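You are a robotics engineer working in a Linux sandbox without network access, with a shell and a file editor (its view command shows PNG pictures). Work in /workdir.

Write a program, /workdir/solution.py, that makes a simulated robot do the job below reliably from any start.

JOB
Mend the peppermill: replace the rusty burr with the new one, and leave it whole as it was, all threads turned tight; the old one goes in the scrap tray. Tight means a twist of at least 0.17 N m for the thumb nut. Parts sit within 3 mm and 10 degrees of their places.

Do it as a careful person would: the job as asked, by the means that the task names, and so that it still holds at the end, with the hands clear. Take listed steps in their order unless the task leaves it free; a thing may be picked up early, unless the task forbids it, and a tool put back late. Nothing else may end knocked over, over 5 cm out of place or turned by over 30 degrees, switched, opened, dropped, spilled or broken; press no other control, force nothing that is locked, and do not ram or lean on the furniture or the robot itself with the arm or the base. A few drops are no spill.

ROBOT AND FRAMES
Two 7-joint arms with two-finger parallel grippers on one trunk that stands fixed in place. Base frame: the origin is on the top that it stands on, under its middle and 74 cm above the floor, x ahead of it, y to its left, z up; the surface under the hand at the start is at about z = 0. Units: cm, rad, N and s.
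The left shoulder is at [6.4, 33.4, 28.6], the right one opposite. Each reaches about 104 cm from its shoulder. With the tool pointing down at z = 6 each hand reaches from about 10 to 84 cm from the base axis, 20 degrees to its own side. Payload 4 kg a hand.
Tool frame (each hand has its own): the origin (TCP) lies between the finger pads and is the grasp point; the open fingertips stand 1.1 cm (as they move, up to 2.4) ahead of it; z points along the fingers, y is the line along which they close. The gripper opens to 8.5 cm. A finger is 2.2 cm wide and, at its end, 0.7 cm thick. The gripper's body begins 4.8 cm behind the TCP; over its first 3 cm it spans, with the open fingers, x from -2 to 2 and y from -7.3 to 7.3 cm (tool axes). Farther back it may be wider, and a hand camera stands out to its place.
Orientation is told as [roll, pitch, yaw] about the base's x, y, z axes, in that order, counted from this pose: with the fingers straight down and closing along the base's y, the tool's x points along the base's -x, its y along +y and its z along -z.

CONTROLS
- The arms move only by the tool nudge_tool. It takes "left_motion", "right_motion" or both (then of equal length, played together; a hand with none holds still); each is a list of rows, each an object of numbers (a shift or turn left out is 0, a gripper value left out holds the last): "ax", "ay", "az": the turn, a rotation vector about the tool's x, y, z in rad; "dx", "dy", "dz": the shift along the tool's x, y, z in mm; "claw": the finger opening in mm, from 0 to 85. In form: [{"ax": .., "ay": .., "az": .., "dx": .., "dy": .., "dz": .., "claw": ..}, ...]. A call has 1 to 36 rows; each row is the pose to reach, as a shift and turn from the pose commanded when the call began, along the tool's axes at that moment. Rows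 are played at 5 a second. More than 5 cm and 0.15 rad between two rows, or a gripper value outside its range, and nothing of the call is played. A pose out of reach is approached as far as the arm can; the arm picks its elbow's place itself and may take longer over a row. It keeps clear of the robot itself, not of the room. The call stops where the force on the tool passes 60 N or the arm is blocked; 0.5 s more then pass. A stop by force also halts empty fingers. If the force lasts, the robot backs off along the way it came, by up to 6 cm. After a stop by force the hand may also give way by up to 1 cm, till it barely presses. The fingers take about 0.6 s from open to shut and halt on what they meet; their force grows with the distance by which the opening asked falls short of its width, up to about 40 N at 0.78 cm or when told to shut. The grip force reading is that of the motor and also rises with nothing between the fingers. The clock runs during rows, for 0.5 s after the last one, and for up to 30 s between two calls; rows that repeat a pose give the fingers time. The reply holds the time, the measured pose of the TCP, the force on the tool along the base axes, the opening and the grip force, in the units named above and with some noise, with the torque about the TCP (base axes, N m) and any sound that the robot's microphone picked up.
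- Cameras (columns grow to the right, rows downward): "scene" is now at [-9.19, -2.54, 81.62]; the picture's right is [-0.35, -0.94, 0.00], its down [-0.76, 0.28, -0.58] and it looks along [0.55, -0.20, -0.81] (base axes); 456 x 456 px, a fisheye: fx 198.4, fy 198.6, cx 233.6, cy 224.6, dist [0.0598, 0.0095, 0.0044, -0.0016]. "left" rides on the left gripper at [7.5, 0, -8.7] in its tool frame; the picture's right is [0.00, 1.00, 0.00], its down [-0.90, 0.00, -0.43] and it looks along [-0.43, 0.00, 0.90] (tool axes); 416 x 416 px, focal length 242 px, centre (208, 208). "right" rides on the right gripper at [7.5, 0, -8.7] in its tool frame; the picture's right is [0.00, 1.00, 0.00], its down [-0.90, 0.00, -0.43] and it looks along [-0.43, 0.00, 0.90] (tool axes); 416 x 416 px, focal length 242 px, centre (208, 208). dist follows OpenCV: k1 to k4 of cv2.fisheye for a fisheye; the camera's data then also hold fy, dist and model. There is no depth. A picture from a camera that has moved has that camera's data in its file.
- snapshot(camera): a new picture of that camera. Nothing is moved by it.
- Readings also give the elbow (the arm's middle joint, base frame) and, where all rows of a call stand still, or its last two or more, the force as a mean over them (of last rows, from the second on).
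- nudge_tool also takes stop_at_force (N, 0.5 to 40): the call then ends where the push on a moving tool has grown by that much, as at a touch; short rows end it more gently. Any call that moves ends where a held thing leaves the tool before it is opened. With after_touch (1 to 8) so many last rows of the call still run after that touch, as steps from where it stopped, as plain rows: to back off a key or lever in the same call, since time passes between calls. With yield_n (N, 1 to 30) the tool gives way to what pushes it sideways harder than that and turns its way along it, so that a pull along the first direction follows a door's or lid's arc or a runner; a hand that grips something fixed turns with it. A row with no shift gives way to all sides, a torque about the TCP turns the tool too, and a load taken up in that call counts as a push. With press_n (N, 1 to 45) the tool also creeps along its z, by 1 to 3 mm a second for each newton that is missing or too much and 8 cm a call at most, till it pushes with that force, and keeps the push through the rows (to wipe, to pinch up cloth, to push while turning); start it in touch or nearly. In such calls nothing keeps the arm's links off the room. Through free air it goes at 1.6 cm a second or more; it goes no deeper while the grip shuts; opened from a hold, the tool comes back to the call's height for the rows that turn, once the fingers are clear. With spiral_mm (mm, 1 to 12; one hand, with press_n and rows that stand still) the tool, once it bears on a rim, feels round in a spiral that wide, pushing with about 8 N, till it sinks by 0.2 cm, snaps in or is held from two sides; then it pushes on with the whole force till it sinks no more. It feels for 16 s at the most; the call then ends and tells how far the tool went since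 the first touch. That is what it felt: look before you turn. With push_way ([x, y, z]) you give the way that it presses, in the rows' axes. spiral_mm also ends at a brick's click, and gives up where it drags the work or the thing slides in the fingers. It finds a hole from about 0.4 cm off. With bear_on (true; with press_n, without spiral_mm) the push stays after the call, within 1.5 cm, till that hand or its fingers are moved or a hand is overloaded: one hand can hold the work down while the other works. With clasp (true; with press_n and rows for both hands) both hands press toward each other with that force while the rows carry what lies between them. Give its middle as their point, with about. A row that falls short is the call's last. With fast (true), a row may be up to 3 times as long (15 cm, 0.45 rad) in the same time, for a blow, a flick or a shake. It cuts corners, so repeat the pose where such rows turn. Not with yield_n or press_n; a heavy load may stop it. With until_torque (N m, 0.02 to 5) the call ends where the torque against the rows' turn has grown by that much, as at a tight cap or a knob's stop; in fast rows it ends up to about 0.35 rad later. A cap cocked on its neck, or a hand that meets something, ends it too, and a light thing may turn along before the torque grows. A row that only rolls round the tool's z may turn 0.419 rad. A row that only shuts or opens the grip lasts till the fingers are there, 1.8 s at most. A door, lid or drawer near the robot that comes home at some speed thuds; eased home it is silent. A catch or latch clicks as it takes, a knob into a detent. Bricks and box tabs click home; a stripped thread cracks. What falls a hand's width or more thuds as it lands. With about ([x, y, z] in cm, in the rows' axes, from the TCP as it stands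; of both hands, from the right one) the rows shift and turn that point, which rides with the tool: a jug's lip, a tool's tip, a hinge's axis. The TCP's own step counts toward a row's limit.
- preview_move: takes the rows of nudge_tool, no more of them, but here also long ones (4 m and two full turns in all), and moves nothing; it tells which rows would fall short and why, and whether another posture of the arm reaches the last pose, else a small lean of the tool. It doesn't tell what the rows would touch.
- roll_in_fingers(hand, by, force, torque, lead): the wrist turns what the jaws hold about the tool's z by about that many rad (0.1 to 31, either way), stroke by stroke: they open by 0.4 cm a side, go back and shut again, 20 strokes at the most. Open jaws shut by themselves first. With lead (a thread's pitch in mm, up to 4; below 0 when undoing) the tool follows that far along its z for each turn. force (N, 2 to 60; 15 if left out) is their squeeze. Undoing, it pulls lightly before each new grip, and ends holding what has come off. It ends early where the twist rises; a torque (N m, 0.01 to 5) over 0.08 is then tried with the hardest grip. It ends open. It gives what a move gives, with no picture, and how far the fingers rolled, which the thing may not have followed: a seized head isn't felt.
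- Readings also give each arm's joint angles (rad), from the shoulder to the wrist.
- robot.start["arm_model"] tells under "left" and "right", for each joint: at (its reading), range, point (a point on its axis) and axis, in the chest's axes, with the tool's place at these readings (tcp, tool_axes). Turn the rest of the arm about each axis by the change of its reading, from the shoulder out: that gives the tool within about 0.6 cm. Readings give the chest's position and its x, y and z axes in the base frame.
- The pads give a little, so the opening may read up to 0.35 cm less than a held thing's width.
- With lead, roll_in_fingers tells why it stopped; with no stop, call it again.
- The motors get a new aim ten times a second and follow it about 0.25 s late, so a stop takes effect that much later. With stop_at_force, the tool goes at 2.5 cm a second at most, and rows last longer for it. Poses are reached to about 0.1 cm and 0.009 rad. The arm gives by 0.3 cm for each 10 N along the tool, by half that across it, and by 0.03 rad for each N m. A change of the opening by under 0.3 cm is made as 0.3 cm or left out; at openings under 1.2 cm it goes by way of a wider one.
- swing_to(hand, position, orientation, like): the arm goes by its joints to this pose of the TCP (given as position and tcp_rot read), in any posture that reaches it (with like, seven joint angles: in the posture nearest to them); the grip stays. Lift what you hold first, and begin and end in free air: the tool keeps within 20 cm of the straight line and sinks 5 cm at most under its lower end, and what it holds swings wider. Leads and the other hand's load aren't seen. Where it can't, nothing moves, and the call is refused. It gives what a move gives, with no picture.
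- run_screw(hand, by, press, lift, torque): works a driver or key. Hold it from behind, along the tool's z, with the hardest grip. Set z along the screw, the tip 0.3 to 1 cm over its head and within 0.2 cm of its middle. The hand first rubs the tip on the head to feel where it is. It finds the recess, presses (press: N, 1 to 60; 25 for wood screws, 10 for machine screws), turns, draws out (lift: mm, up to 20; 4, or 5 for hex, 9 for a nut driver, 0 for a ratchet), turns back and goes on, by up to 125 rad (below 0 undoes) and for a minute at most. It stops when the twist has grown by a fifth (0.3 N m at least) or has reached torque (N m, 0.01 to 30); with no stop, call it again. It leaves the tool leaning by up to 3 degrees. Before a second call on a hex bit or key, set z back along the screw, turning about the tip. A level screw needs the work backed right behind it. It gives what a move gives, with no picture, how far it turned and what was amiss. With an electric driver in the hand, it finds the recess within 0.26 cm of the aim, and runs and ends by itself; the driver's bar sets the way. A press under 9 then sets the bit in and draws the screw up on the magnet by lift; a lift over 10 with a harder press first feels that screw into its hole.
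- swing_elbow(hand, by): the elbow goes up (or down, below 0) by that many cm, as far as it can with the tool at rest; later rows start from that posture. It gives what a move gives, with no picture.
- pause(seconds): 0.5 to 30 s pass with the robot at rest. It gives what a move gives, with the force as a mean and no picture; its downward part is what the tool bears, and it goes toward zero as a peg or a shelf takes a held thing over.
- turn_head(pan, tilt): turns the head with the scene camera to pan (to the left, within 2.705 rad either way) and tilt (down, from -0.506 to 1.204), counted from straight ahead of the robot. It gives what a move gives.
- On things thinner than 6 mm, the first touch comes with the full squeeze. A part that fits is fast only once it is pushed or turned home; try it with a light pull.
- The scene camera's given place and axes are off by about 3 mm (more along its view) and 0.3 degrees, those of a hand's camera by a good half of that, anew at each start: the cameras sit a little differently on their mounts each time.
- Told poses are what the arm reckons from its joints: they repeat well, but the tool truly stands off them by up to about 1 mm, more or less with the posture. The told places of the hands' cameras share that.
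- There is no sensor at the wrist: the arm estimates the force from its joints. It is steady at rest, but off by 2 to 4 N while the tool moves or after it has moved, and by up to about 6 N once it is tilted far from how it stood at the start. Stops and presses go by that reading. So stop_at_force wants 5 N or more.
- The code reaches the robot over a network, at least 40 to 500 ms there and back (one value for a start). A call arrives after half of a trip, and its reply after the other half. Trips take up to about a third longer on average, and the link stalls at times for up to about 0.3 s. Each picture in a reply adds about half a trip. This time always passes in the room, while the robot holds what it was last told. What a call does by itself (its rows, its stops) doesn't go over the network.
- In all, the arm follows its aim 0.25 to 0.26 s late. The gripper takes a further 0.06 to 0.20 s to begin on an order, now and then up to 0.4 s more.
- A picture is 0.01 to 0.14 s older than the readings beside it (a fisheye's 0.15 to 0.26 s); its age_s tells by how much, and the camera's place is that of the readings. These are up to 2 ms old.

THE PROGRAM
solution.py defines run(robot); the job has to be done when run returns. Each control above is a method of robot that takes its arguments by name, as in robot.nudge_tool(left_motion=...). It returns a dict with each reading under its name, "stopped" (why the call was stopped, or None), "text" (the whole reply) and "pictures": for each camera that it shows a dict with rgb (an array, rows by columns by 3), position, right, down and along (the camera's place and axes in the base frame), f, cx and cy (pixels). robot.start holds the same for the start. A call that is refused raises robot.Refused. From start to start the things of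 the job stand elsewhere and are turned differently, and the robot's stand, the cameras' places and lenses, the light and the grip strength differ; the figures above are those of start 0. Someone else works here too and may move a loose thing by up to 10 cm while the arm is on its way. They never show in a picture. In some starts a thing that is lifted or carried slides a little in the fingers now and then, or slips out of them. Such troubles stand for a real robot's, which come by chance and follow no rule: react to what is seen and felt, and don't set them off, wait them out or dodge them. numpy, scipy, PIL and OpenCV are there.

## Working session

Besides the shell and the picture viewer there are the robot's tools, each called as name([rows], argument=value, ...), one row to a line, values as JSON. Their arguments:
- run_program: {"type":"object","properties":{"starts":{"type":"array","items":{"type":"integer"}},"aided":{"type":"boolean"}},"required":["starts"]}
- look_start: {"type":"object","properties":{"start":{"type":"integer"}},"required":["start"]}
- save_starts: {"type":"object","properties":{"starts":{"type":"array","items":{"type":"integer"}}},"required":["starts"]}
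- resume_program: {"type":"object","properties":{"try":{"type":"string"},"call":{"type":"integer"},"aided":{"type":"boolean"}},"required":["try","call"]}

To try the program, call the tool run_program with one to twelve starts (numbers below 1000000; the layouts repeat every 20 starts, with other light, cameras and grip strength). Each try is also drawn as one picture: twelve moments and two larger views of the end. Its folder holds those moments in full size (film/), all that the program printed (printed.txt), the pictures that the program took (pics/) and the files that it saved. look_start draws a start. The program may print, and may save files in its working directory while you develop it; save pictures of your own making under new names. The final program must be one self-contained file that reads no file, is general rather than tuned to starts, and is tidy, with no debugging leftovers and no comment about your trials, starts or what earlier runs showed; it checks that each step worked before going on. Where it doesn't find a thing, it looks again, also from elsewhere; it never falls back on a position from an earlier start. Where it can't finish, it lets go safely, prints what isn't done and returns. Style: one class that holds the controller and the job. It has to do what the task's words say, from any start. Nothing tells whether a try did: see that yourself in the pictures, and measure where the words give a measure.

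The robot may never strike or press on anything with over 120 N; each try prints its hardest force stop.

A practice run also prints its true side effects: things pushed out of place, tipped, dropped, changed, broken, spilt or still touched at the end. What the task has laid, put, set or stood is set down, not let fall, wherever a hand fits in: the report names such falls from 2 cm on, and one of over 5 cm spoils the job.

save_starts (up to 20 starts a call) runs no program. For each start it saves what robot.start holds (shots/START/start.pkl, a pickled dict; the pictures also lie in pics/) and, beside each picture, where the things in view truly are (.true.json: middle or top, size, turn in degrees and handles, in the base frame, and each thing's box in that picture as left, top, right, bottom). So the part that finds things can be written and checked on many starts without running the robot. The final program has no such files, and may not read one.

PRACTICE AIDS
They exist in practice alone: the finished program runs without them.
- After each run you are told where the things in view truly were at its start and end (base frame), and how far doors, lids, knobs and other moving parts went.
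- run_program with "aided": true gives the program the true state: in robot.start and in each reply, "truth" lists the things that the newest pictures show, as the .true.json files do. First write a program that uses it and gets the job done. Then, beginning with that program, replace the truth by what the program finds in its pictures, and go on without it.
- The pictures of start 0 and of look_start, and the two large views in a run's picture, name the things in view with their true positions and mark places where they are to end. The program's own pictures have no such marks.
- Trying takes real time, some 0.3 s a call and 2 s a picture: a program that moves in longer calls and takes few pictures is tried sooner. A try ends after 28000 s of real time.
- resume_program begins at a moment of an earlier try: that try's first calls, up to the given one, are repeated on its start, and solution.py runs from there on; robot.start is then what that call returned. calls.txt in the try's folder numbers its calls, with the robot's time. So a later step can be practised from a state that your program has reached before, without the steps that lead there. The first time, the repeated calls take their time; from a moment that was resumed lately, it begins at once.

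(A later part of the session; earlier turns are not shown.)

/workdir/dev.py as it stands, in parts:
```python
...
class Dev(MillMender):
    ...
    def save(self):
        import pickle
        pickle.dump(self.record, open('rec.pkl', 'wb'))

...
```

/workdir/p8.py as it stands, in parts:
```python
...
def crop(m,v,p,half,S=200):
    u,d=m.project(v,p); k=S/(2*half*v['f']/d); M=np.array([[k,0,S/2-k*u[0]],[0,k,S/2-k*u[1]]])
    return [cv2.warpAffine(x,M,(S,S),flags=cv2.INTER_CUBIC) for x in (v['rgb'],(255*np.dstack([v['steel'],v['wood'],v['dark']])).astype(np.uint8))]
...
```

```bash
cd /workdir && sed -n 681,1056p solution.py
```

```text
    def fit(self, name, views, pose, fall=UPRIGHT, rough=False):
        """Fits a thing on the table to the pictures that show it."""
        lumps, large = self.lumps(name, fall), name not in PARTS
        pose = np.array([*pose[:2], TRAY_FLOOR if not large and self.in_tray(pose) else 0, pose[3]])
        enough = 11 if name == 'nut' or fall.lean else 20
        views = [view for view in views if len(self.probes(view, lumps, pose)[0]) > enough]
        if not views:
            return Fit(pose, 0.0, 0.0, 0)
        if large and rough:
            pose = self.refine(views, lumps, pose, [[3, 0, 0, 0], [0, 3, 0, 0], [0, 0, 0, 0.8]])[0]
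        turn = [[0, 0, 0, 0.06 if large else 0.25]] * (large or len(self.turns(name, fall)) > 1)
        pose, edges = self.refine(views, lumps, pose, [[0.8, 0, 0, 0], [0, 0.8, 0, 0]] + turn)
        colours = np.mean([self.colour_fit(view, self.probes(view, lumps, pose), pose[None]) for view in views])
        return Fit(pose, 0.0 if self.taken(name, pose) else edges, colours, len(views))

    def track(self, name, view):
        """Finds a standing thing again close to where it was; tells whether it is there."""
        fit = self.fit(name, [self.screened(view, name)], self.things[name])
        found = fit.edges > (0.44 if name == 'crank' else 0.35)
        if found:
            self.note(name, fit.pose)
        return found

    def locate(self, name, views, place, reach, fall=UPRIGHT):
        """Finds a thing within reach of a place, in two pictures at least; tells whether it did."""
        views = [self.screened(view, name) for view in views]
        turns = self.turns(name, fall) if name in PARTS else [self.things[name][3]]
        step, least = {'mill': (0.8, 0.27), 'tray': (0.8, 0.45)}.get(name, (0.4, 0.22 if fall.lean else 0.38))
        fits = [self.fit(name, views, pose, fall, rough=True)
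                for pose in self.hunt(views, self.lumps(name, fall), place, reach, turns, step)]
        fits = [fit for fit in fits if fit.views >= 2 and fit.edges > least and fit.colours > 0.06]
        if fits:
            self.note(name, max(fits, key=lambda fit: fit.edges ** 2 * fit.colours).pose)
        return bool(fits)

    def taken(self, name, pose):
        """Whether another thing is known to stand at this place."""
        solids = (solid for other in self.things if other not in (name, 'tray') for solid in self.solids(other))
        return name in PARTS and any(solid.bottom < 1 and self.beside(solid, pose) < 0.5 for solid in solids)

    def locate_mounted(self, name, view):
        """Finds how a part sits on the mill; tells whether it is there at all."""
        mill, below = self.things['mill'], self.mounted(but=name)
        if name == 'crank':
            mill[3] = self.refine([view], self.mill_lumps(below), mill, [[0, 0, 0, 0.2]])[0][3]
        turn = self.things[name][3] if name == 'crank' else mill[3]
        freedoms = [[0, 0, 0.9, 0]] + [[0, 0, 0, 0.3]] * (name == 'crank')
        pose, score = self.refine([view], LOOKS[name], [*mill[:2], PARTS[name]['seat'] + 0.4, turn], freedoms)
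        if pose[2] < PARTS[name]['seat'] + PARTS[name]['slack']:
            pose[2] = PARTS[name]['seat']
        self.things[name] = pose

        def evidence(names):
            probes = self.probes(view, self.mill_lumps(names), mill)
            return (self.edge_fit(view, probes, mill[None])[0] - 0.25) * len(probes[0])

        return score > 0.26 and evidence(below + [name]) > evidence(below)

    def spot(self, name):
        """Looks for a part from where the hand is; tells whether it is about where it should be."""
        view = self.look(self.hand)
        if self.on_mill(name):
            return self.track('mill', view) and self.locate_mounted(name, view)
        return self.track(name, view)

    def circle(self, place, height=VIEW_HEIGHT):
        """Pictures of a place from above, or from as near as the arm reaches, from one side after the other."""
        over = np.array([*place[:2], height, 0, 0])
        arm = self.wrist(self.hand, over)
        over[:2] -= arm[:2] * max(0, 1 - math.sqrt((WRIST_RANGE[1] - 1) ** 2 - arm[2] ** 2) / np.linalg.norm(arm[:2]))
        yaws = self.bearing(self.hand, over) + np.arange(math.pi / 4, math.tau, math.pi / 2)
        for yaw in yaws if self.yaw[self.hand] < yaws.mean() else yaws[::-1]:
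            if self.go_to(self.hand, [over + [0, 0, 0, yaw, 0]]):
                yield self.look(self.hand)

    def inspect(self, name):
        """Looks closely at a part on the table and gives the way that it rests, or None if it isn't there."""
        views, place = [], self.things[name]
        for height in PARTS[name]['height'] + np.array([8, 14, 22]):
            if len(views) < 3:
                views += [self.screened(view, name) for view in self.circle(place, height)]
        if not views:
            return None
        fits = []
        for fall in (UPRIGHT, *FALLS[name]):
            for turn in self.turns(name, fall):
                pose = self.refine(views, self.lumps(name, fall), [*place[:3], turn], NEARBY)[0]
                fits.append((self.fit(name, views, pose, fall), fall))
        fit, fall = max(fits, key=lambda item: item[0].edges + 0.03 * (item[1] is UPRIGHT))
        if fit.edges < 0.25:
            return None
        self.note(name, fit.pose)
        return fall

    def look_about(self, name):
        """Looks from more and more places till a thing is found; gives the way that it rests."""
        for place in [self.things[name][:2], self.things['mill'][:2], *self.things['mill'][:2] + AROUND]:
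            views = []
            for view in self.circle(place):
                views.append(view)
                if len(views) > 1 and self.locate(name, views, place, 20):
                    # From afar, the nut and the cover look much the same whichever way up they are.
                    return name in ('nut', 'cover') and self.inspect(name) or UPRIGHT
            for fall in FALLS.get(name, ()):
                found = self.locate(name, views, place, 20, fall) and self.inspect(name)
                if found:
                    return found
        raise RuntimeError(f'the {name} is not to be found anywhere')

    def search(self, name):
        """Finds a part again that has moved or fallen, on the mill or on the table, and stands it up if need be."""
        self.set_claw(self.hand, WIDE)
        self.call('pause', seconds=1.0)
        if np.linalg.norm((self.things[name] - self.things['mill'])[:2]) < 4:
            self.things[name] = self.things['mill'] + [0, 0, PARTS[name]['seat'], 0]
            for view in itertools.islice(self.circle(self.things['mill']), 2):
                if not self.track('mill', view):
                    self.look_about('mill')
                elif self.locate_mounted(name, view):
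                    return
        self.things[name][2] = 0
        for _ in range(6):
            fall = self.look_about(name)
            if fall is UPRIGHT or name == 'old burr' and self.in_tray(self.things[name]):
                return
            self.stand_up(name, fall)
            self.straighten()
        raise RuntimeError(f'the {name} has fallen over and does not stand up again')

    def calibrate(self, views):
        """Finds the mill's place and the camera's true seat on the hand, from pictures all round the mill."""
        lumps = self.mill_lumps(self.mounted())
        rows, places, yaws = [np.c_[np.zeros((3, 2)), 0.3 * np.eye(3)]], [np.zeros(3)], []
        for view in views:
            pose = self.refine([view], lumps, self.things['mill'], [[0.8, 0, 0, 0], [0, 0.8, 0, 0], [0, 0, 0, 0.04]])[0]
            sight = pose[:3] + [0, 0, 16] - view['position']
            freedoms = [[0.1, 0, 0, 0], [0, 0.1, 0, 0], [0, 0, 0, 0.015], [*0.5 * sight / sight[2], 0]]
            pose, score = self.refine([view], lumps, pose, freedoms)
            if score > 0.33:
                rows.append(np.c_[np.eye(3, 2), -view['frame']])
                places.append(pose[:3])
                yaws.append(pose[3])
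        if len(yaws) < 2:
            raise RuntimeError('the mill cannot be seen well from two sides')
        solution = np.linalg.lstsq(np.vstack(rows), np.concatenate(places), rcond=None)[0]
        self.note('mill', np.array([*solution[:2], 0, np.mean(yaws)]))
        self.lens_shift[self.hand] = solution[2:]

    def find_things(self):
        """Finds the mill, the tray and the new burr, and gives the job to the hand on the mill's side."""
        views = [self.digest(hand, self.robot.start['pictures'][hand]) for hand in SIDE] + self.survey(SURVEY)
        self.things['mill'] = np.array([*TABLE_MIDDLE, 0, 0])
        for name in ('old burr', 'barrel', 'cover', 'nut'):
            self.things[name] = self.things['mill'] + [0, 0, PARTS[name]['seat'], 0]
        if not (self.locate('mill', views, TABLE_MIDDLE, 60)
                or self.locate('mill', self.survey(SECOND_SURVEY), TABLE_MIDDLE, 60)):
            raise RuntimeError('the mill is not to be found')
        self.hand, other = sorted(SIDE, key=lambda hand: SIDE[hand] * (10 - self.things['mill'][1]))
        self.park(other)
        close = list(self.circle(self.things['mill']))
        if not self.locate('mill', close, self.things['mill'], 10):
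            raise RuntimeError('the mill is not to be found')
        # The mill's yaw is counted along its crank.
        mill, seat = self.things['mill'], PARTS['crank']['seat']
        quarters = [self.refine(close, LOOKS['crank'], mill + [0, 0, seat, turn], [[0, 0, 0, 0.25]])[1]
                    for turn in np.arange(4) * math.pi / 2]
        self.note('mill', mill + [0, 0, 0, np.argmax(quarters) * math.pi / 2])
        self.things['crank'] = self.things['mill'] + [0, 0, seat, 0]
        self.calibrate(close)
        for name in ('tray', 'new burr'):
            self.things[name] = self.things['mill'].copy()
            if not self.locate(name, views + close, self.things['mill'], 55):
                self.look_about(name)

    def find_room(self):
        """Looks over the table round the mill until it is known to have good room for the parts."""
        for place in self.things['mill'][:2] + AROUND:
            if sum(cost < 6 for _, cost in self.free_spots(self.hand, 'cover')) < 12:
                list(self.circle(place))

    # ---------------------------------------------------------------- where to grip and where to put

    def tool_pose(self, hand, where, yaw, tilt, offset):
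        """The pose that has a part, held at this offset in the tool's frame, at a place."""
        pose = np.array([0, 0, 0, yaw, tilt], float)
        pose[:3] = where[:3] - self.axes(pose) @ offset
        return self.unwind(hand, pose)

    def grip_pose(self, hand, name, where, yaw):
        part = PARTS[name]
        offset = self.axes([0, 0, 0, 0, part['tilt']]).T @ [part['back'], 0, -part['grip']]
        return self.tool_pose(hand, where, yaw, part['tilt'], offset)

    def goal(self, hand, poses, claw, load, ignore=(), cost=0.0, room=0.8):
        """A goal of the planner, if the hand has room at each of its poses: as a list of one, else empty."""
        track = np.linspace(poses[0], poses[-1], 6)
        if self.overreach(hand, track).max() > 0:
            return []
        gap = self.clearance(track, claw, load, ignore).min()
        return [(poses, cost + self.strain(hand, track).max() + 2.5 * max(0, 3.5 - gap))] if gap > room else []

    def grip_goals(self, hand, name, room):
        part, where = PARTS[name], self.things[name]
        mounted = self.on_mill(name)
        ignore = [name] + [n for n in self.things if mounted and (n == 'mill' or n in PARTS and self.on_mill(n))]
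        goals = []
        for turn in np.arange(0, math.tau, math.pi if name == 'crank' else math.pi / 8):
            grip = self.grip_pose(hand, name, where, where[3] - turn)
            top = max(where[2] + part['height'], SHAFT_TOP if mounted else 0)
            hover = self.raised(grip, top + (5.5 if part['tilt'] else 6.5) - grip[2])
            cost = 0.0
            if name == 'nut' and mounted:
                cost = abs(grip[3] - self.bearing(hand, grip) - math.pi)
            goals += self.goal(hand, [hover, grip], part['claw'], None, ignore, cost, room)
        return goals

    def put_goals(self, hand, load, target, room):
        """The ways to put a held part on the mill, in the tray or on a free spot of the table."""
        name = load['name']
        part, goals = PARTS[name], []
        yaws = np.arange(0, math.tau, math.pi / 8)
        if target == 'mill':
            seat = np.array([*self.things['mill'][:2], part['seat']])
            ignore = ['mill'] + [n for n in PARTS if n in self.things and self.on_mill(n)]
            home = self.things['mill'][3] - load['turn']
            for turn in [0] if name == 'crank' else yaws:
                pose = self.tool_pose(hand, seat, home + turn, part['tilt'], load['offset'])
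                cost = 20.0 * (turn > 0 and name in ('barrel', 'cover'))
                if name == 'nut':
                    cost = 2 * abs(pose[3] - self.bearing(hand, pose) - math.pi - 1)
                hover = self.raised(pose, SHAFT_TOP + 2.5 - part['seat'])
                goals += self.goal(hand, [hover, pose], part['claw'], load, ignore, cost, room)
        elif target == 'tray':
            tray = self.things['tray']
            for yaw, short in itertools.product(yaws, (0, 1.5)):
                where = [tray[0] - short * math.cos(yaw), tray[1] - short * math.sin(yaw), 0.4]
                pose = self.tool_pose(hand, where, yaw, part['tilt'], load['offset'])
                goals += self.goal(hand, [self.raised(pose, 5), pose], part['claw'], load, ['tray'], 2 * short, room)
        else:
            for spot, cost in self.free_spots(hand, name):
                options = []
                for yaw in yaws[::2]:
                    knob = spot + KNOB_REACH * np.array([math.cos(yaw + load['turn']), math.sin(yaw + load['turn'])])
                    if name != 'crank' or self.room_at(knob) > 2.5 + room:
                        pose = self.tool_pose(hand, [*spot, 0], yaw, part['tilt'], load['offset'])
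                        poses = [self.raised(pose, 4), pose]
                        options += self.goal(hand, poses, part['claw'] + 0.6, load, [], cost, room)
                goals += sorted(options, key=lambda goal: goal[1] + abs(goal[0][0][3] - self.yaw[hand]) / 0.9)[:2]
        return goals

    def room_at(self, points, skip=None):
        """How much bare table lies round points."""
        room = self.on_map(1, np.atleast_2d(points))
        known = [solid for name in self.things if name != skip and not (self.held and name == self.held['name'])
                 for solid in self.solids(name)]
        for solid in STAND + self.blocked + known:
            if solid.bottom < 10:
                room = np.minimum(room, self.beside(solid, np.atleast_2d(points)))
        return room

    def free_spots(self, hand, name):
        """Spots on the bare table, near the mill and out of the way of the burr and the tray, with their costs."""
        points = self.ground[::3, ::3, :2].reshape(-1, 2)
        room = self.room_at(points, name) - PARTS[name]['radius']
        from_mill = np.linalg.norm(points - self.things['mill'][:2], axis=1)
        from_shoulder = np.linalg.norm(points - SHOULDER[:2] * [1, SIDE[hand]], axis=1)
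        from_other_arm = np.linalg.norm(points - SHOULDER[:2] * [1, -SIDE[hand]], axis=1)
        cost = from_mill / 8 + 1.2 * np.maximum(5.5 - room, 0) + 0.4 * np.maximum(9 - self.on_map(0, points), 0)
        cost += 0.4 * np.maximum(np.abs(from_shoulder - 50) - 14, 0) + 0.3 * np.maximum(from_mill - 28, 0)
        cost += 0.4 * np.maximum(20 - from_other_arm, 0)
        for other in {'new burr', 'tray'} - {name}:
            keep_off = 21 if name == 'barrel' else 14
            cost += 0.5 * np.maximum(keep_off - np.linalg.norm(points - self.things[other][:2], axis=1), 0)
        cost[(room < 2.2) | (from_shoulder < 27) | (from_shoulder > 70)] = np.inf
        spots = []
        while len(spots) < 30 and np.isfinite(cost.min()):
            best = cost.argmin()
            spots.append((points[best], cost[best]))
            cost[np.linalg.norm(points - points[best], axis=1) < 3.5] = np.inf
        return spots

    def load_of(self, name, pose):
        """How a part lies in a hand that grips it at a pose."""
        where = self.things[name]
        return dict(name=name, offset=self.axes(pose).T @ (where[:3] - pose[:3]), turn=where[3] - pose[3])

    def lifted(self, name, grip):
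        return self.raised(grip, SHAFT_TOP + 2.5 - self.things[name][2] if self.on_mill(name) else 4)

    def plan_fetch(self, name, target):
        """Chooses a hand and a grip that serve both for taking a part and for putting it down."""
        for room, hand in itertools.product((0.7, -0.5), sorted(SIDE, key=lambda h: h != self.hand)):
            goals = self.grip_goals(hand, name, room)
            if goals and hand != self.hand:
                self.park(self.hand)
                self.hand = hand
                if hand not in self.lens_shift:
                    self.calibrate(list(self.circle(self.things['mill'])))
                    goals = self.grip_goals(hand, name, room)
            for _ in range(3):
                found = self.find_way(hand, goals, WIDE)
                if not found:
                    break
                way, (_, grip) = found
                load = self.load_of(name, grip)
                lead = [*way, grip, self.lifted(name, grip)]
                places = self.put_goals(hand, load, target, room + 0.5)
                if self.find_way(hand, places, PARTS[name]['width'], load, lead):
                    return way, grip
                goals = [goal for goal in goals if goal[0][1] is not grip]
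        return None

    # ---------------------------------------------------------------- taking and putting

    def feel_down(self, to, force=6.0, step=0.45):
        """Sinks gently till the hand touches something or its TCP is at this height; gives the height reached."""
        pose = self.pose(self.hand)
        self.move(self.hand, self.raised(pose, to - pose[2]), step=step, stop_at_force=force)
        return self.state[self.hand + '_position'][2]

    def rise(self, by, step=3.0, **options):
        return self.move(self.hand, self.raised(self.pose(self.hand), by), step=step, **options)

    def holding(self):
        """Whether the fingers still have the part; notes where it is, or was last."""
        if self.held:
            name, (place, frame) = self.held['name'], self.measured(self.hand)
            self.things[name] = np.append(place + frame @ self.held['offset'], self.yaw[self.hand] + self.held['turn'])
            if abs(self.state[self.hand + '_gripper_width'] - PARTS[name]['width']) > 0.6:
                self.held = None
        return self.held is not None

    def take(self, name, target):
        """Grips a part where it is and lifts it; tells whether it is in the hand."""
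        part = PARTS[name]
        plan = self.plan_fetch(name, target)
        if not plan:
            raise RuntimeError(f'neither hand finds a way to move the {name}')
        hand, (way, grip) = self.hand, plan
        if self.claw[hand] < WIDE - 0.1:
            self.set_claw(hand, WIDE)
        if not self.follow(hand, way):
            return False
        self.lift_elbow(hand)
        expected = self.things[name].copy()
        if not self.spot(name):
            return False
        mounted = self.on_mill(name)
        turned = self.things[name][3] - expected[3] if name == 'crank' else 0
        grip = self.grip_pose(hand, name, self.things[name], grip[3] + turned)
        above = SHAFT_TOP + 3.5 if part['tilt'] and mounted else self.things[name][2] + part['height'] + 3.2
        self.move(hand, self.raised(grip, above - grip[2]), step=1.5, claw=part['claw'])
        if part['tilt']:
            self.feel_down(grip[2] + 0.4, force=9)
            floor = self.feel_down(grip[2] - 0.6, force=5, step=0.12)
            arrived = abs(floor + 0.2 - grip[2]) < 0.45
            self.rise(floor + 0.2 - self.pose(hand)[2])
        else:
            arrived = self.feel_down(grip[2], force=9) < grip[2] + 0.25
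        if arrived:
            if name == 'nut' and mounted:
                self.unscrew()
            else:
                # The fingers reach past the cover; they must not close on the barrel under it.
                self.set_claw(hand, part['width'] - 0.4 if name == 'cover' and mounted else 0)
            self.held = self.load_of(name, np.array([*self.measured(hand)[0], *self.pose(hand)[3:]]))
            self.held['offset'][1] = 0
            if name == 'nut':
                self.held['offset'][2] = part['grip']
        if not self.holding():
            self.set_claw(hand, part['claw'] + 0.8)
            self.rise(above + 3 - self.pose(hand)[2])
            return False
        c, s = math.cos(grip[3]), math.sin(grip[3])
        self.check_load(self.look(hand), [[0.8 * c, 0.8 * s, 0, 0], [-0.3 * s, 0.3 * c, 0, 0]])
```

```bash
cd /workdir && cat > mont050.py <<'E'
import glob, sys, os
from PIL import Image, ImageDraw
import numpy as np
starts=[2000,2004,2005,2006,2008]
rows=[]
for s in starts:
    d=f'runs/050_start{s}'
    pics=sorted(glob.glob(d+'/pics/*.png'))
    print(s,[os.path.basename(p) for p in pics])
E
python3 mont050.py
```

```text
2000 ['000_left.png', '000_right.png', '000_scene.png', '004_right.png', '008_right.png', '012_left.png', '016_left.png', '022_right.png', '026_right.png', '029_right.png', '033_right.png', '039_right.png', '098_right.png', '105_right.png', '111_right.png', '117_right.png', '121_right.png', '126_right.png', '133_right.png', '139_right.png', '144_right.png', '150_right.png', '157_right.png', '162_right.png', '166_right.png', '172_right.png', '178_right.png', '183_right.png', '190_right.png', '196_right.png', '202_right.png', '206_right.png', '213_right.png', '218_right.png', '227_right.png', '232_right.png', '236_right.png',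 '242_right.png', '248_right.png', '253_right.png', '258_right.png', '263_right.png', '269_right.png', '276_right.png', '280_right.png', '285_right.png', '291_right.png', '297_right.png', '301_right.png', '306_right.png', '358_right.png', '359_right.png']
2004 ['000_left.png', '000_right.png', '000_scene.png', '004_right.png', '008_right.png', '012_left.png', '016_left.png', '022_right.png', '026_right.png', '029_right.png', '033_right.png', '038_right.png', '098_right.png', '105_right.png', '111_right.png', '117_right.png', '121_right.png', '126_right.png', '133_right.png', '138_right.png', '143_right.png', '149_right.png', '156_right.png', '161_right.png', '165_right.png', '171_right.png', '178_right.png', '182_right.png', '189_right.png', '194_right.png', '200_right.png', '206_right.png', '212_right.png', '218_right.png', '227_right.png', '232_right.png', '236_right.png', '241_right.png', '248_right.png', '253_right.png', '257_right.png', '262_right.png', '269_right.png', '275_right.png', '279_right.png', '284_right.png', '293_right.png', '298_right.png', '303_right.png', '308_right.png', '360_right.png', '361_right.png']
2005 ['000_left.png', '000_right.png', '000_scene.png', '004_right.png', '008_right.png', '012_left.png', '016_left.png', '022_right.png', '026_right.png', '030_right.png', '033_right.png', '038_right.png', '096_right.png', '101_right.png', '108_right.png', '113_right.png', '118_right.png', '123_right.png', '130_right.png', '136_right.png', '141_right.png', '147_right.png', '154_right.png', '158_right.png', '162_right.png', '168_right.png', '174_right.png', '180_right.png', '186_right.png', '192_right.png', '198_right.png', '202_right.png', '209_right.png', '214_right.png', '223_right.png', '228_right.png', '232_right.png', '238_right.png', '244_right.png',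 '249_right.png', '254_right.png', '260_right.png', '267_right.png', '272_right.png', '276_right.png', '281_right.png', '290_right.png', '295_right.png', '299_right.png', '304_right.png', '358_right.png', '359_right.png']
2006 ['000_left.png', '000_right.png', '000_scene.png', '004_right.png', '008_right.png', '012_left.png', '016_left.png', '022_right.png', '026_right.png', '029_right.png', '033_right.png', '039_right.png', '098_right.png', '105_right.png', '111_right.png', '117_right.png', '121_right.png', '127_right.png', '133_right.png', '138_right.png', '143_right.png', '149_right.png', '156_right.png', '161_right.png', '166_right.png', '171_right.png', '178_right.png', '183_right.png', '190_right.png', '195_right.png', '201_right.png', '207_right.png', '213_right.png', '218_right.png', '225_right.png', '230_right.png', '234_right.png', '240_right.png', '246_right.png', '250_right.png', '255_right.png', '261_right.png', '267_right.png', '273_right.png', '277_right.png', '282_right.png', '291_right.png', '296_right.png', '300_right.png', '307_right.png', '359_right.png', '360_right.png']
2008 ['000_left.png', '000_right.png', '000_scene.png', '004_right.png', '008_right.png', '012_left.png', '016_left.png', '022_right.png', '026_right.png', '029_right.png', '033_right.png', '038_right.png', '100_right.png', '105_right.png', '112_right.png', '117_right.png', '122_right.png', '129_right.png', '133_right.png', '137_right.png', '143_right.png', '149_right.png', '156_right.png', '160_right.png', '167_right.png', '173_right.png', '177_right.png', '182_right.png', '187_right.png', '194_right.png', '198_right.png', '205_right.png', '210_right.png', '217_right.png', '222_right.png', '228_right.png', '237_right.png', '240_right.png', '244_right.png', '250_right.png', '256_right.png',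 '265_right.png', '270_right.png', '274_right.png', '279_right.png', '289_right.png', '294_right.png', '298_right.png', '303_right.png', '310_right.png', '316_right.png', '320_right.png', '325_right.png', '331_right.png', '337_right.png', '341_right.png', '346_right.png', '406_right.png', '407_right.png']
```

```bash
cd /workdir && cat > mont050.py <<'E'
import glob, sys, os
from PIL import Image, ImageDraw
starts=[2000,2004,2005,2006,2008]
W=330
M=Image.new('RGB',(W*4,W*len(starts)),'white')
for r,s in enumerate(starts):
    d=f'runs/050_start{s}'
    pics=sorted(glob.glob(d+'/pics/*_right.png'))
    # picture after old burr is put in tray: find by index
    film=sorted(glob.glob(d+'/film/*.png'))
    idx={2000:'206',2004:'206',2005:'202',2006:'207',2008:'240'}[s]
    sel=[p for p in pics if os.path.basename(p).startswith(idx)]+[pics[-1],film[-1]]
    x=0
    for p in sel:
        im=Image.open(p).convert('RGB')
        w=int(im.width*W/im.height)
        im=im.resize((w,W),Image.LANCZOS)
        ImageDraw.Draw(im).text((4,4),f'{s} {os.path.basename(p)}',fill='cyan')
        M.paste(im,(x,r*W)); x+=w
M.save('m050.png')
E
python3 mont050.py
```

```text
(no output)
```

View /workdir/m050.png

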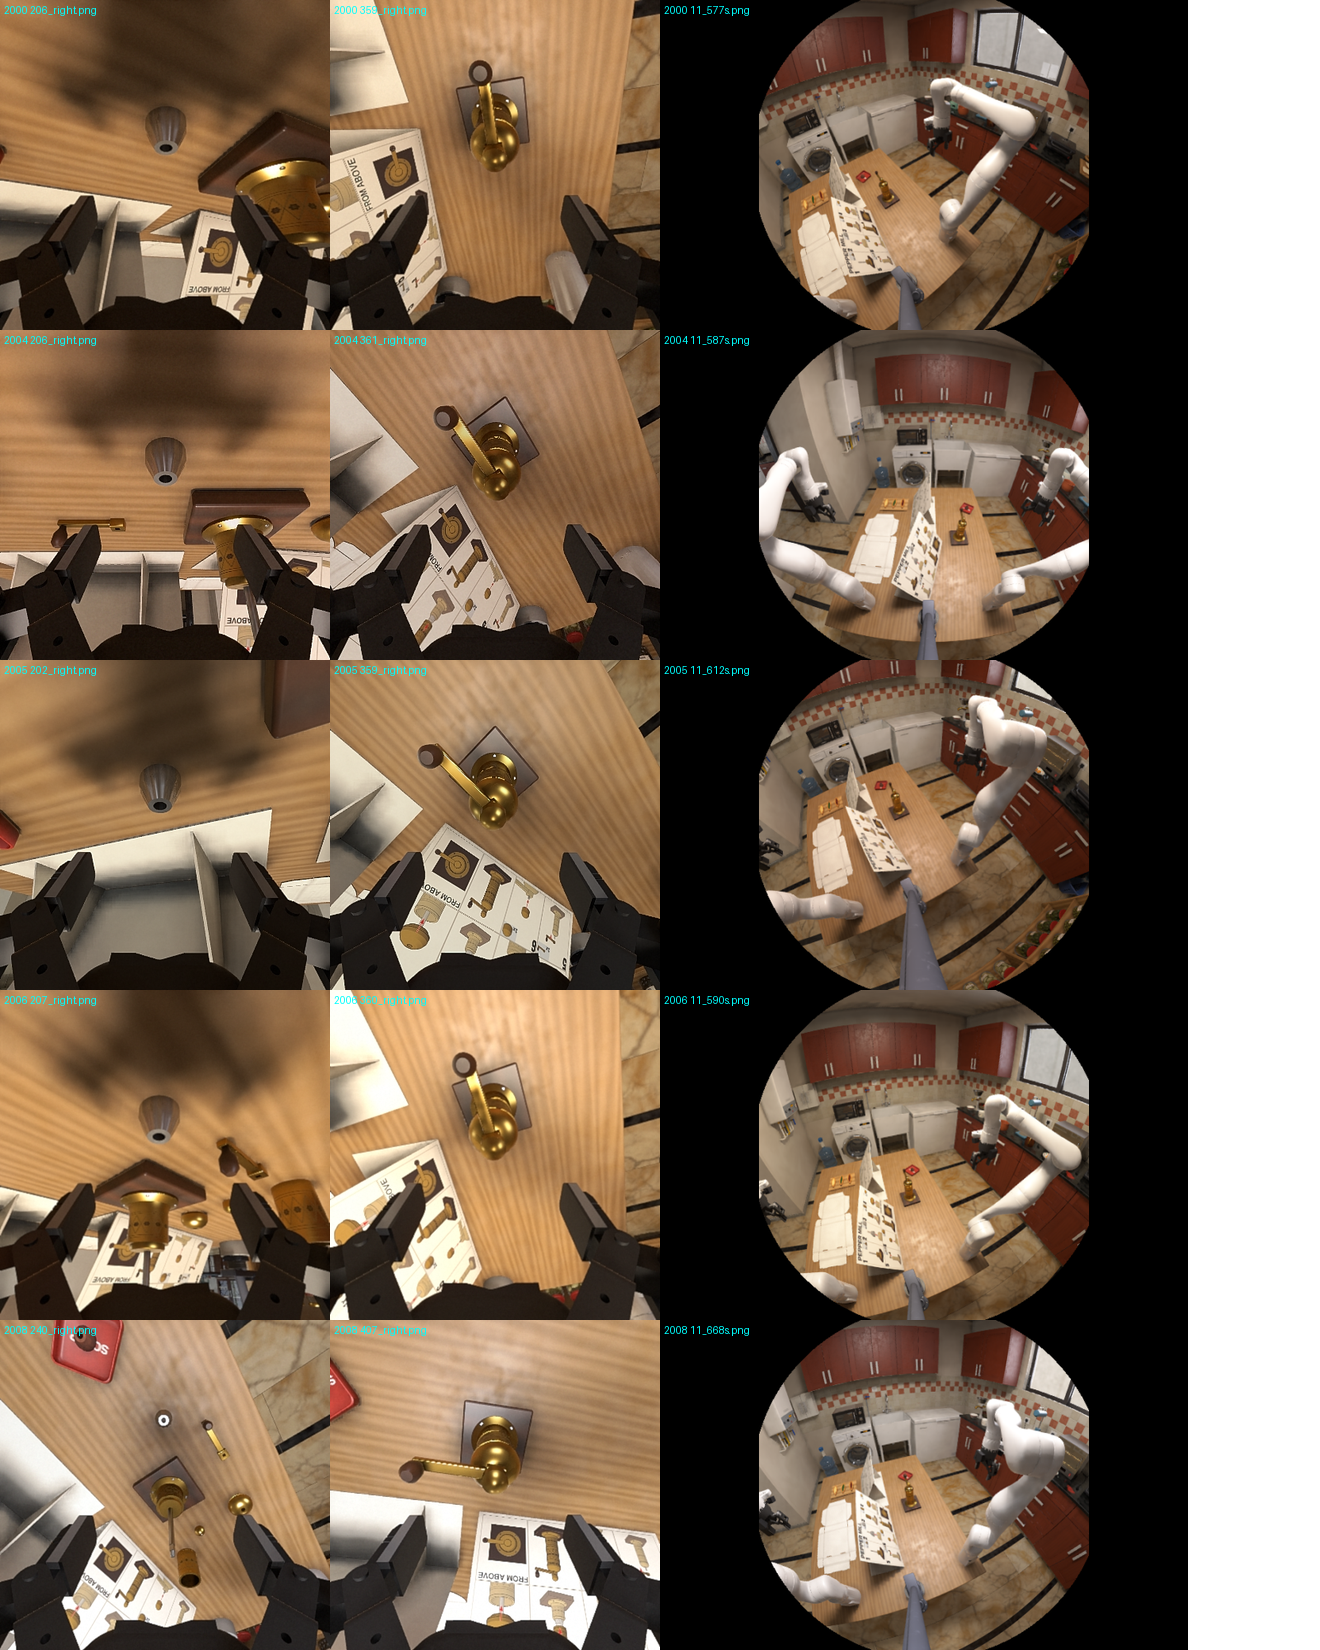

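```bash
cd /workdir && cat > mont050.py <<'E'
import glob, sys, os
from PIL import Image, ImageDraw
import numpy as np
starts=[2000,2004,2005,2006,2008]
W=300
M=Image.new('RGB',(W*len(starts),W*2),'white')
for c,s in enumerate(starts):
    d=f'runs/050_start{s}'
    pics=sorted(glob.glob(d+'/pics/*_right.png'))
    film=sorted(glob.glob(d+'/film/*.png'))
    idx={2000:'202',2004:'200',2005:'198',2006:'201',2008:'222'}[s]
    p=[p for p in pics if os.path.basename(p).startswith(idx)][0]
    im=Image.open(p).convert('RGB').resize((W,W),Image.LANCZOS)
    ImageDraw.Draw(im).text((4,4),f'{s} {os.path.basename(p)}',fill='cyan')
    M.paste(im,(c*W,0))
    f=Image.open(film[-1]).convert('RGB'); k=f.height/330
    cx,cy={2000:(215,185),2004:(303,190),2005:(228,133),2006:(250,190),2008:(247,168)}[s]
    box=[int(k*v) for v in (cx-30,cy-30,cx+30,cy+30)]
    M.paste(f.crop(box).resize((W,W),Image.LANCZOS),(c*W,W))
M.save('m050b.png')
E
python3 mont050.py; for s in 2002 2003 2007 2008 2018 2017; do echo == $s; ls runs/050_start$s/pics/*.png | xargs -n1 basename | tr '\n' ' '; echo; done
```

```text
== 2002
000_left.png 000_right.png 000_scene.png 004_left.png 009_left.png 014_right.png 018_right.png 025_left.png 028_left.png 032_left.png 035_left.png 039_left.png 043_left.png 048_left.png 106_left.png 111_left.png 118_left.png 123_left.png 128_left.png 133_left.png 140_left.png 145_left.png 150_left.png 156_left.png 163_left.png 167_left.png 171_left.png 177_left.png 183_left.png 188_left.png 194_left.png 200_left.png 206_left.png 210_left.png 217_left.png 222_left.png 229_left.png 233_left.png 237_left.png 243_left.png 249_left.png 254_left.png 259_left.png 264_left.png 270_left.png 275_left.png 279_left.png 285_left.png 288_left.png 293_left.png 297_left.png 302_left.png 308_left.png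 314_left.png 318_left.png 323_left.png 375_left.png 376_left.png 
== 2003
000_left.png 000_right.png 000_scene.png 004_left.png 008_left.png 012_right.png 017_right.png 024_left.png 027_left.png 031_left.png 034_left.png 040_left.png 099_left.png 104_left.png 111_left.png 116_left.png 121_left.png 126_left.png 133_left.png 138_left.png 143_left.png 149_left.png 156_left.png 160_left.png 164_left.png 170_left.png 176_left.png 182_left.png 188_left.png 194_left.png 200_left.png 204_left.png 211_left.png 216_left.png 223_left.png 227_left.png 233_left.png 237_left.png 241_left.png 245_left.png 252_left.png 258_left.png 263_left.png 268_left.png 273_left.png 282_left.png 288_left.png 292_left.png 298_left.png 304_left.png 310_left.png 314_left.png 319_left.png 373_left.png 374_left.png 
== 2007
000_left.png 000_right.png 000_scene.png 004_right.png 008_right.png 012_left.png 016_left.png 022_right.png 026_right.png 029_right.png 033_right.png 037_right.png 040_right.png 044_right.png 050_right.png 054_right.png 058_right.png 061_right.png 065_right.png 069_right.png 073_right.png 076_right.png 080_right.png 084_right.png 140_right.png 145_right.png 152_right.png 157_right.png 162_right.png 167_right.png 174_right.png 179_right.png 183_right.png 190_right.png 196_right.png 201_right.png 206_right.png 211_right.png 218_right.png 223_right.png 230_right.png 236_right.png 242_right.png 248_right.png 254_right.png 261_right.png 270_right.png 275_right.png 279_right.png 284_right.png 291_right.png 296_right.png 300_right.png 305_right.png 312_right.png 317_right.png 321_right.png 326_right.png 335_right.png 340_right.png 344_right.png 350_right.png 403_right.png 404_right.png 
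== 2008
000_left.png 000_right.png 000_scene.png 004_right.png 008_right.png 012_left.png 016_left.png 022_right.png 026_right.png 029_right.png 033_right.png 038_right.png 100_right.png 105_right.png 112_right.png 117_right.png 122_right.png 129_right.png 133_right.png 137_right.png 143_right.png 149_right.png 156_right.png 160_right.png 167_right.png 173_right.png 177_right.png 182_right.png 187_right.png 194_right.png 198_right.png 205_right.png 210_right.png 217_right.png 222_right.png 228_right.png 237_right.png 240_right.png 244_right.png 250_right.png 256_right.png 265_right.png 270_right.png 274_right.png 279_right.png 289_right.png 294_right.png 298_right.png 303_right.png 310_right.png 316_right.png 320_right.png 325_right.png 331_right.png 337_right.png 341_right.png 346_right.png 406_right.png 407_right.png 
== 2018
000_left.png 000_right.png 000_scene.png 004_right.png 008_right.png 012_left.png 016_left.png 022_right.png 026_right.png 029_right.png 033_right.png 038_right.png 097_right.png 102_right.png 109_right.png 115_right.png 119_right.png 125_right.png 131_right.png 137_right.png 141_right.png 148_right.png 154_right.png 158_right.png 163_right.png 168_right.png 175_right.png 185_left.png 189_left.png 192_left.png 195_left.png 200_left.png 206_left.png 212_left.png 218_left.png 223_left.png 230_left.png 235_left.png 244_left.png 253_right.png 257_right.png 262_right.png 269_right.png 273_right.png 277_right.png 282_right.png 289_right.png 294_right.png 298_right.png 304_right.png 313_right.png 318_right.png 322_right.png 328_right.png 380_right.png 381_right.png 
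== 2017
000_left.png 000_right.png 000_scene.png 004_left.png 008_left.png 012_right.png 016_right.png 022_right.png 026_right.png 029_right.png 033_right.png 038_right.png 097_right.png 102_right.png 109_right.png 114_right.png 119_right.png 124_right.png 131_right.png 136_right.png 141_right.png 147_right.png 154_right.png 159_right.png 164_right.png 169_right.png 176_right.png 180_right.png 187_right.png 192_right.png 198_right.png 205_right.png 211_right.png 217_right.png 226_right.png 231_right.png 235_right.png 240_right.png 247_right.png 256_right.png 260_right.png 266_right.png 272_right.png 278_right.png 283_right.png 288_right.png 297_right.png 302_right.png 306_right.png 311_right.png 365_right.png 366_right.png 
```

View /workdir/m050b.png

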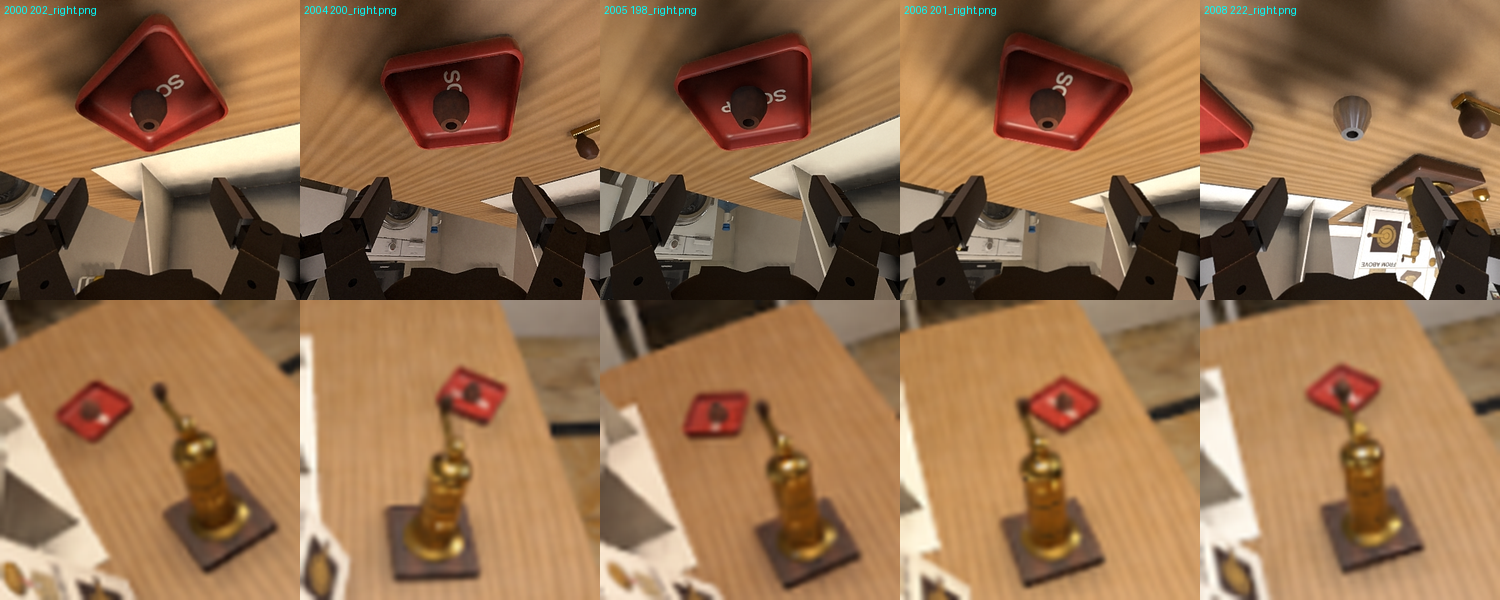

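```bash
cd /workdir && cat > mont050.py <<'E'
import glob, sys, os
from PIL import Image, ImageDraw
sets=[(2002,['275','279','285','288','293']),(2003,['223','227','233','237','241']),(2008,['112','117','122','129','133']),(2008,['222','228','237','240','244'])]
W=300
M=Image.new('RGB',(W*5,W*4),'white')
for r,(s,ids) in enumerate(sets):
    d=f'runs/050_start{s}'
    for c,i in enumerate(ids):
        p=glob.glob(f'{d}/pics/{i}_*.png')[0]
        im=Image.open(p).convert('RGB').resize((W,W),Image.LANCZOS)
        ImageDraw.Draw(im).text((4,4),f'{s} {os.path.basename(p)}',fill='cyan')
        M.paste(im,(c*W,r*W))
M.save('m050c.png')
E
python3 mont050.py; cat runs/050_start2002/pics/285_left.json | head -c 600; echo; sed -n 236,252p runs/050_start2002/calls.txt | tr '\n' ';'; echo; sed -n 186,202p runs/050_start2003/calls.txt | tr '\n' ';'; echo;  sed -n 88,106p runs/050_start2008/calls.txt | tr '\n' ';'; echo; sed -n 186,204p runs/050_start2008/calls.txt | tr '\n' ';'
```

```text
{"position": [61.71, 43.95, 40.31], "right": [-0.8789, 0.4771, -0.0045], "down": [0.4292, 0.7946, 0.4293], "along": [0.2084, 0.3754, -0.9032], "f": 242.3, "cx": 208.0, "cy": 208.0, "age_s": 0.102}
236 429.6 s preview_move;237 432.6 s nudge_tool;238 432.9 s snapshot;239 434.9 s nudge_tool;240 437.7 s nudge_tool;241 439.1 s nudge_tool;242 439.3 s snapshot;243 441.0 s nudge_tool;244 442.6 s nudge_tool;245 444.3 s pause;246 444.6 s preview_move;247 448.6 s nudge_tool;248 448.9 s snapshot;249 449.3 s preview_move;250 452.6 s nudge_tool;251 452.9 s snapshot;252 458.8 s preview_move;
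186 339.6 s nudge_tool;187 341.1 s nudge_tool;188 343.6 s nudge_tool;189 344.9 s nudge_tool;190 345.1 s snapshot;191 345.6 s preview_move;192 345.8 s preview_move;193 348.5 s nudge_tool;194 348.7 s snapshot;195 349.6 s nudge_tool;196 351.3 s pause;197 351.6 s preview_move;198 352.6 s nudge_tool;199 355.0 s nudge_tool;200 355.2 s snapshot;201 355.5 s preview_move;202 358.7 s nudge_tool;
88 202.0 s snapshot;89 202.2 s preview_move;90 202.5 s preview_move;91 205.1 s nudge_tool;92 207.6 s nudge_tool;93 207.7 s snapshot;94 209.1 s nudge_tool;95 211.7 s nudge_tool;96 212.8 s nudge_tool;97 212.9 s snapshot;98 214.1 s nudge_tool;99 215.5 s nudge_tool;100 217.1 s pause;101 217.2 s preview_move;102 221.0 s nudge_tool;103 221.1 s snapshot;104 221.4 s preview_move;105 221.6 s preview_move;106 225.4 s nudge_tool;
186 321.4 s preview_move;187 323.0 s nudge_tool;188 324.6 s nudge_tool;189 324.6 s snapshot;190 326.2 s nudge_tool;191 328.2 s nudge_tool;192 330.7 s nudge_tool;193 331.5 s nudge_tool;194 332.5 s nudge_tool;195 332.6 s snapshot;196 334.0 s nudge_tool;197 334.2 s preview_move;198 335.6 s nudge_tool;199 337.0 s nudge_tool;200 338.6 s pause;201 338.7 s preview_move;202 341.3 s nudge_tool;203 341.4 s snapshot;204 341.6 s preview_move;
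```

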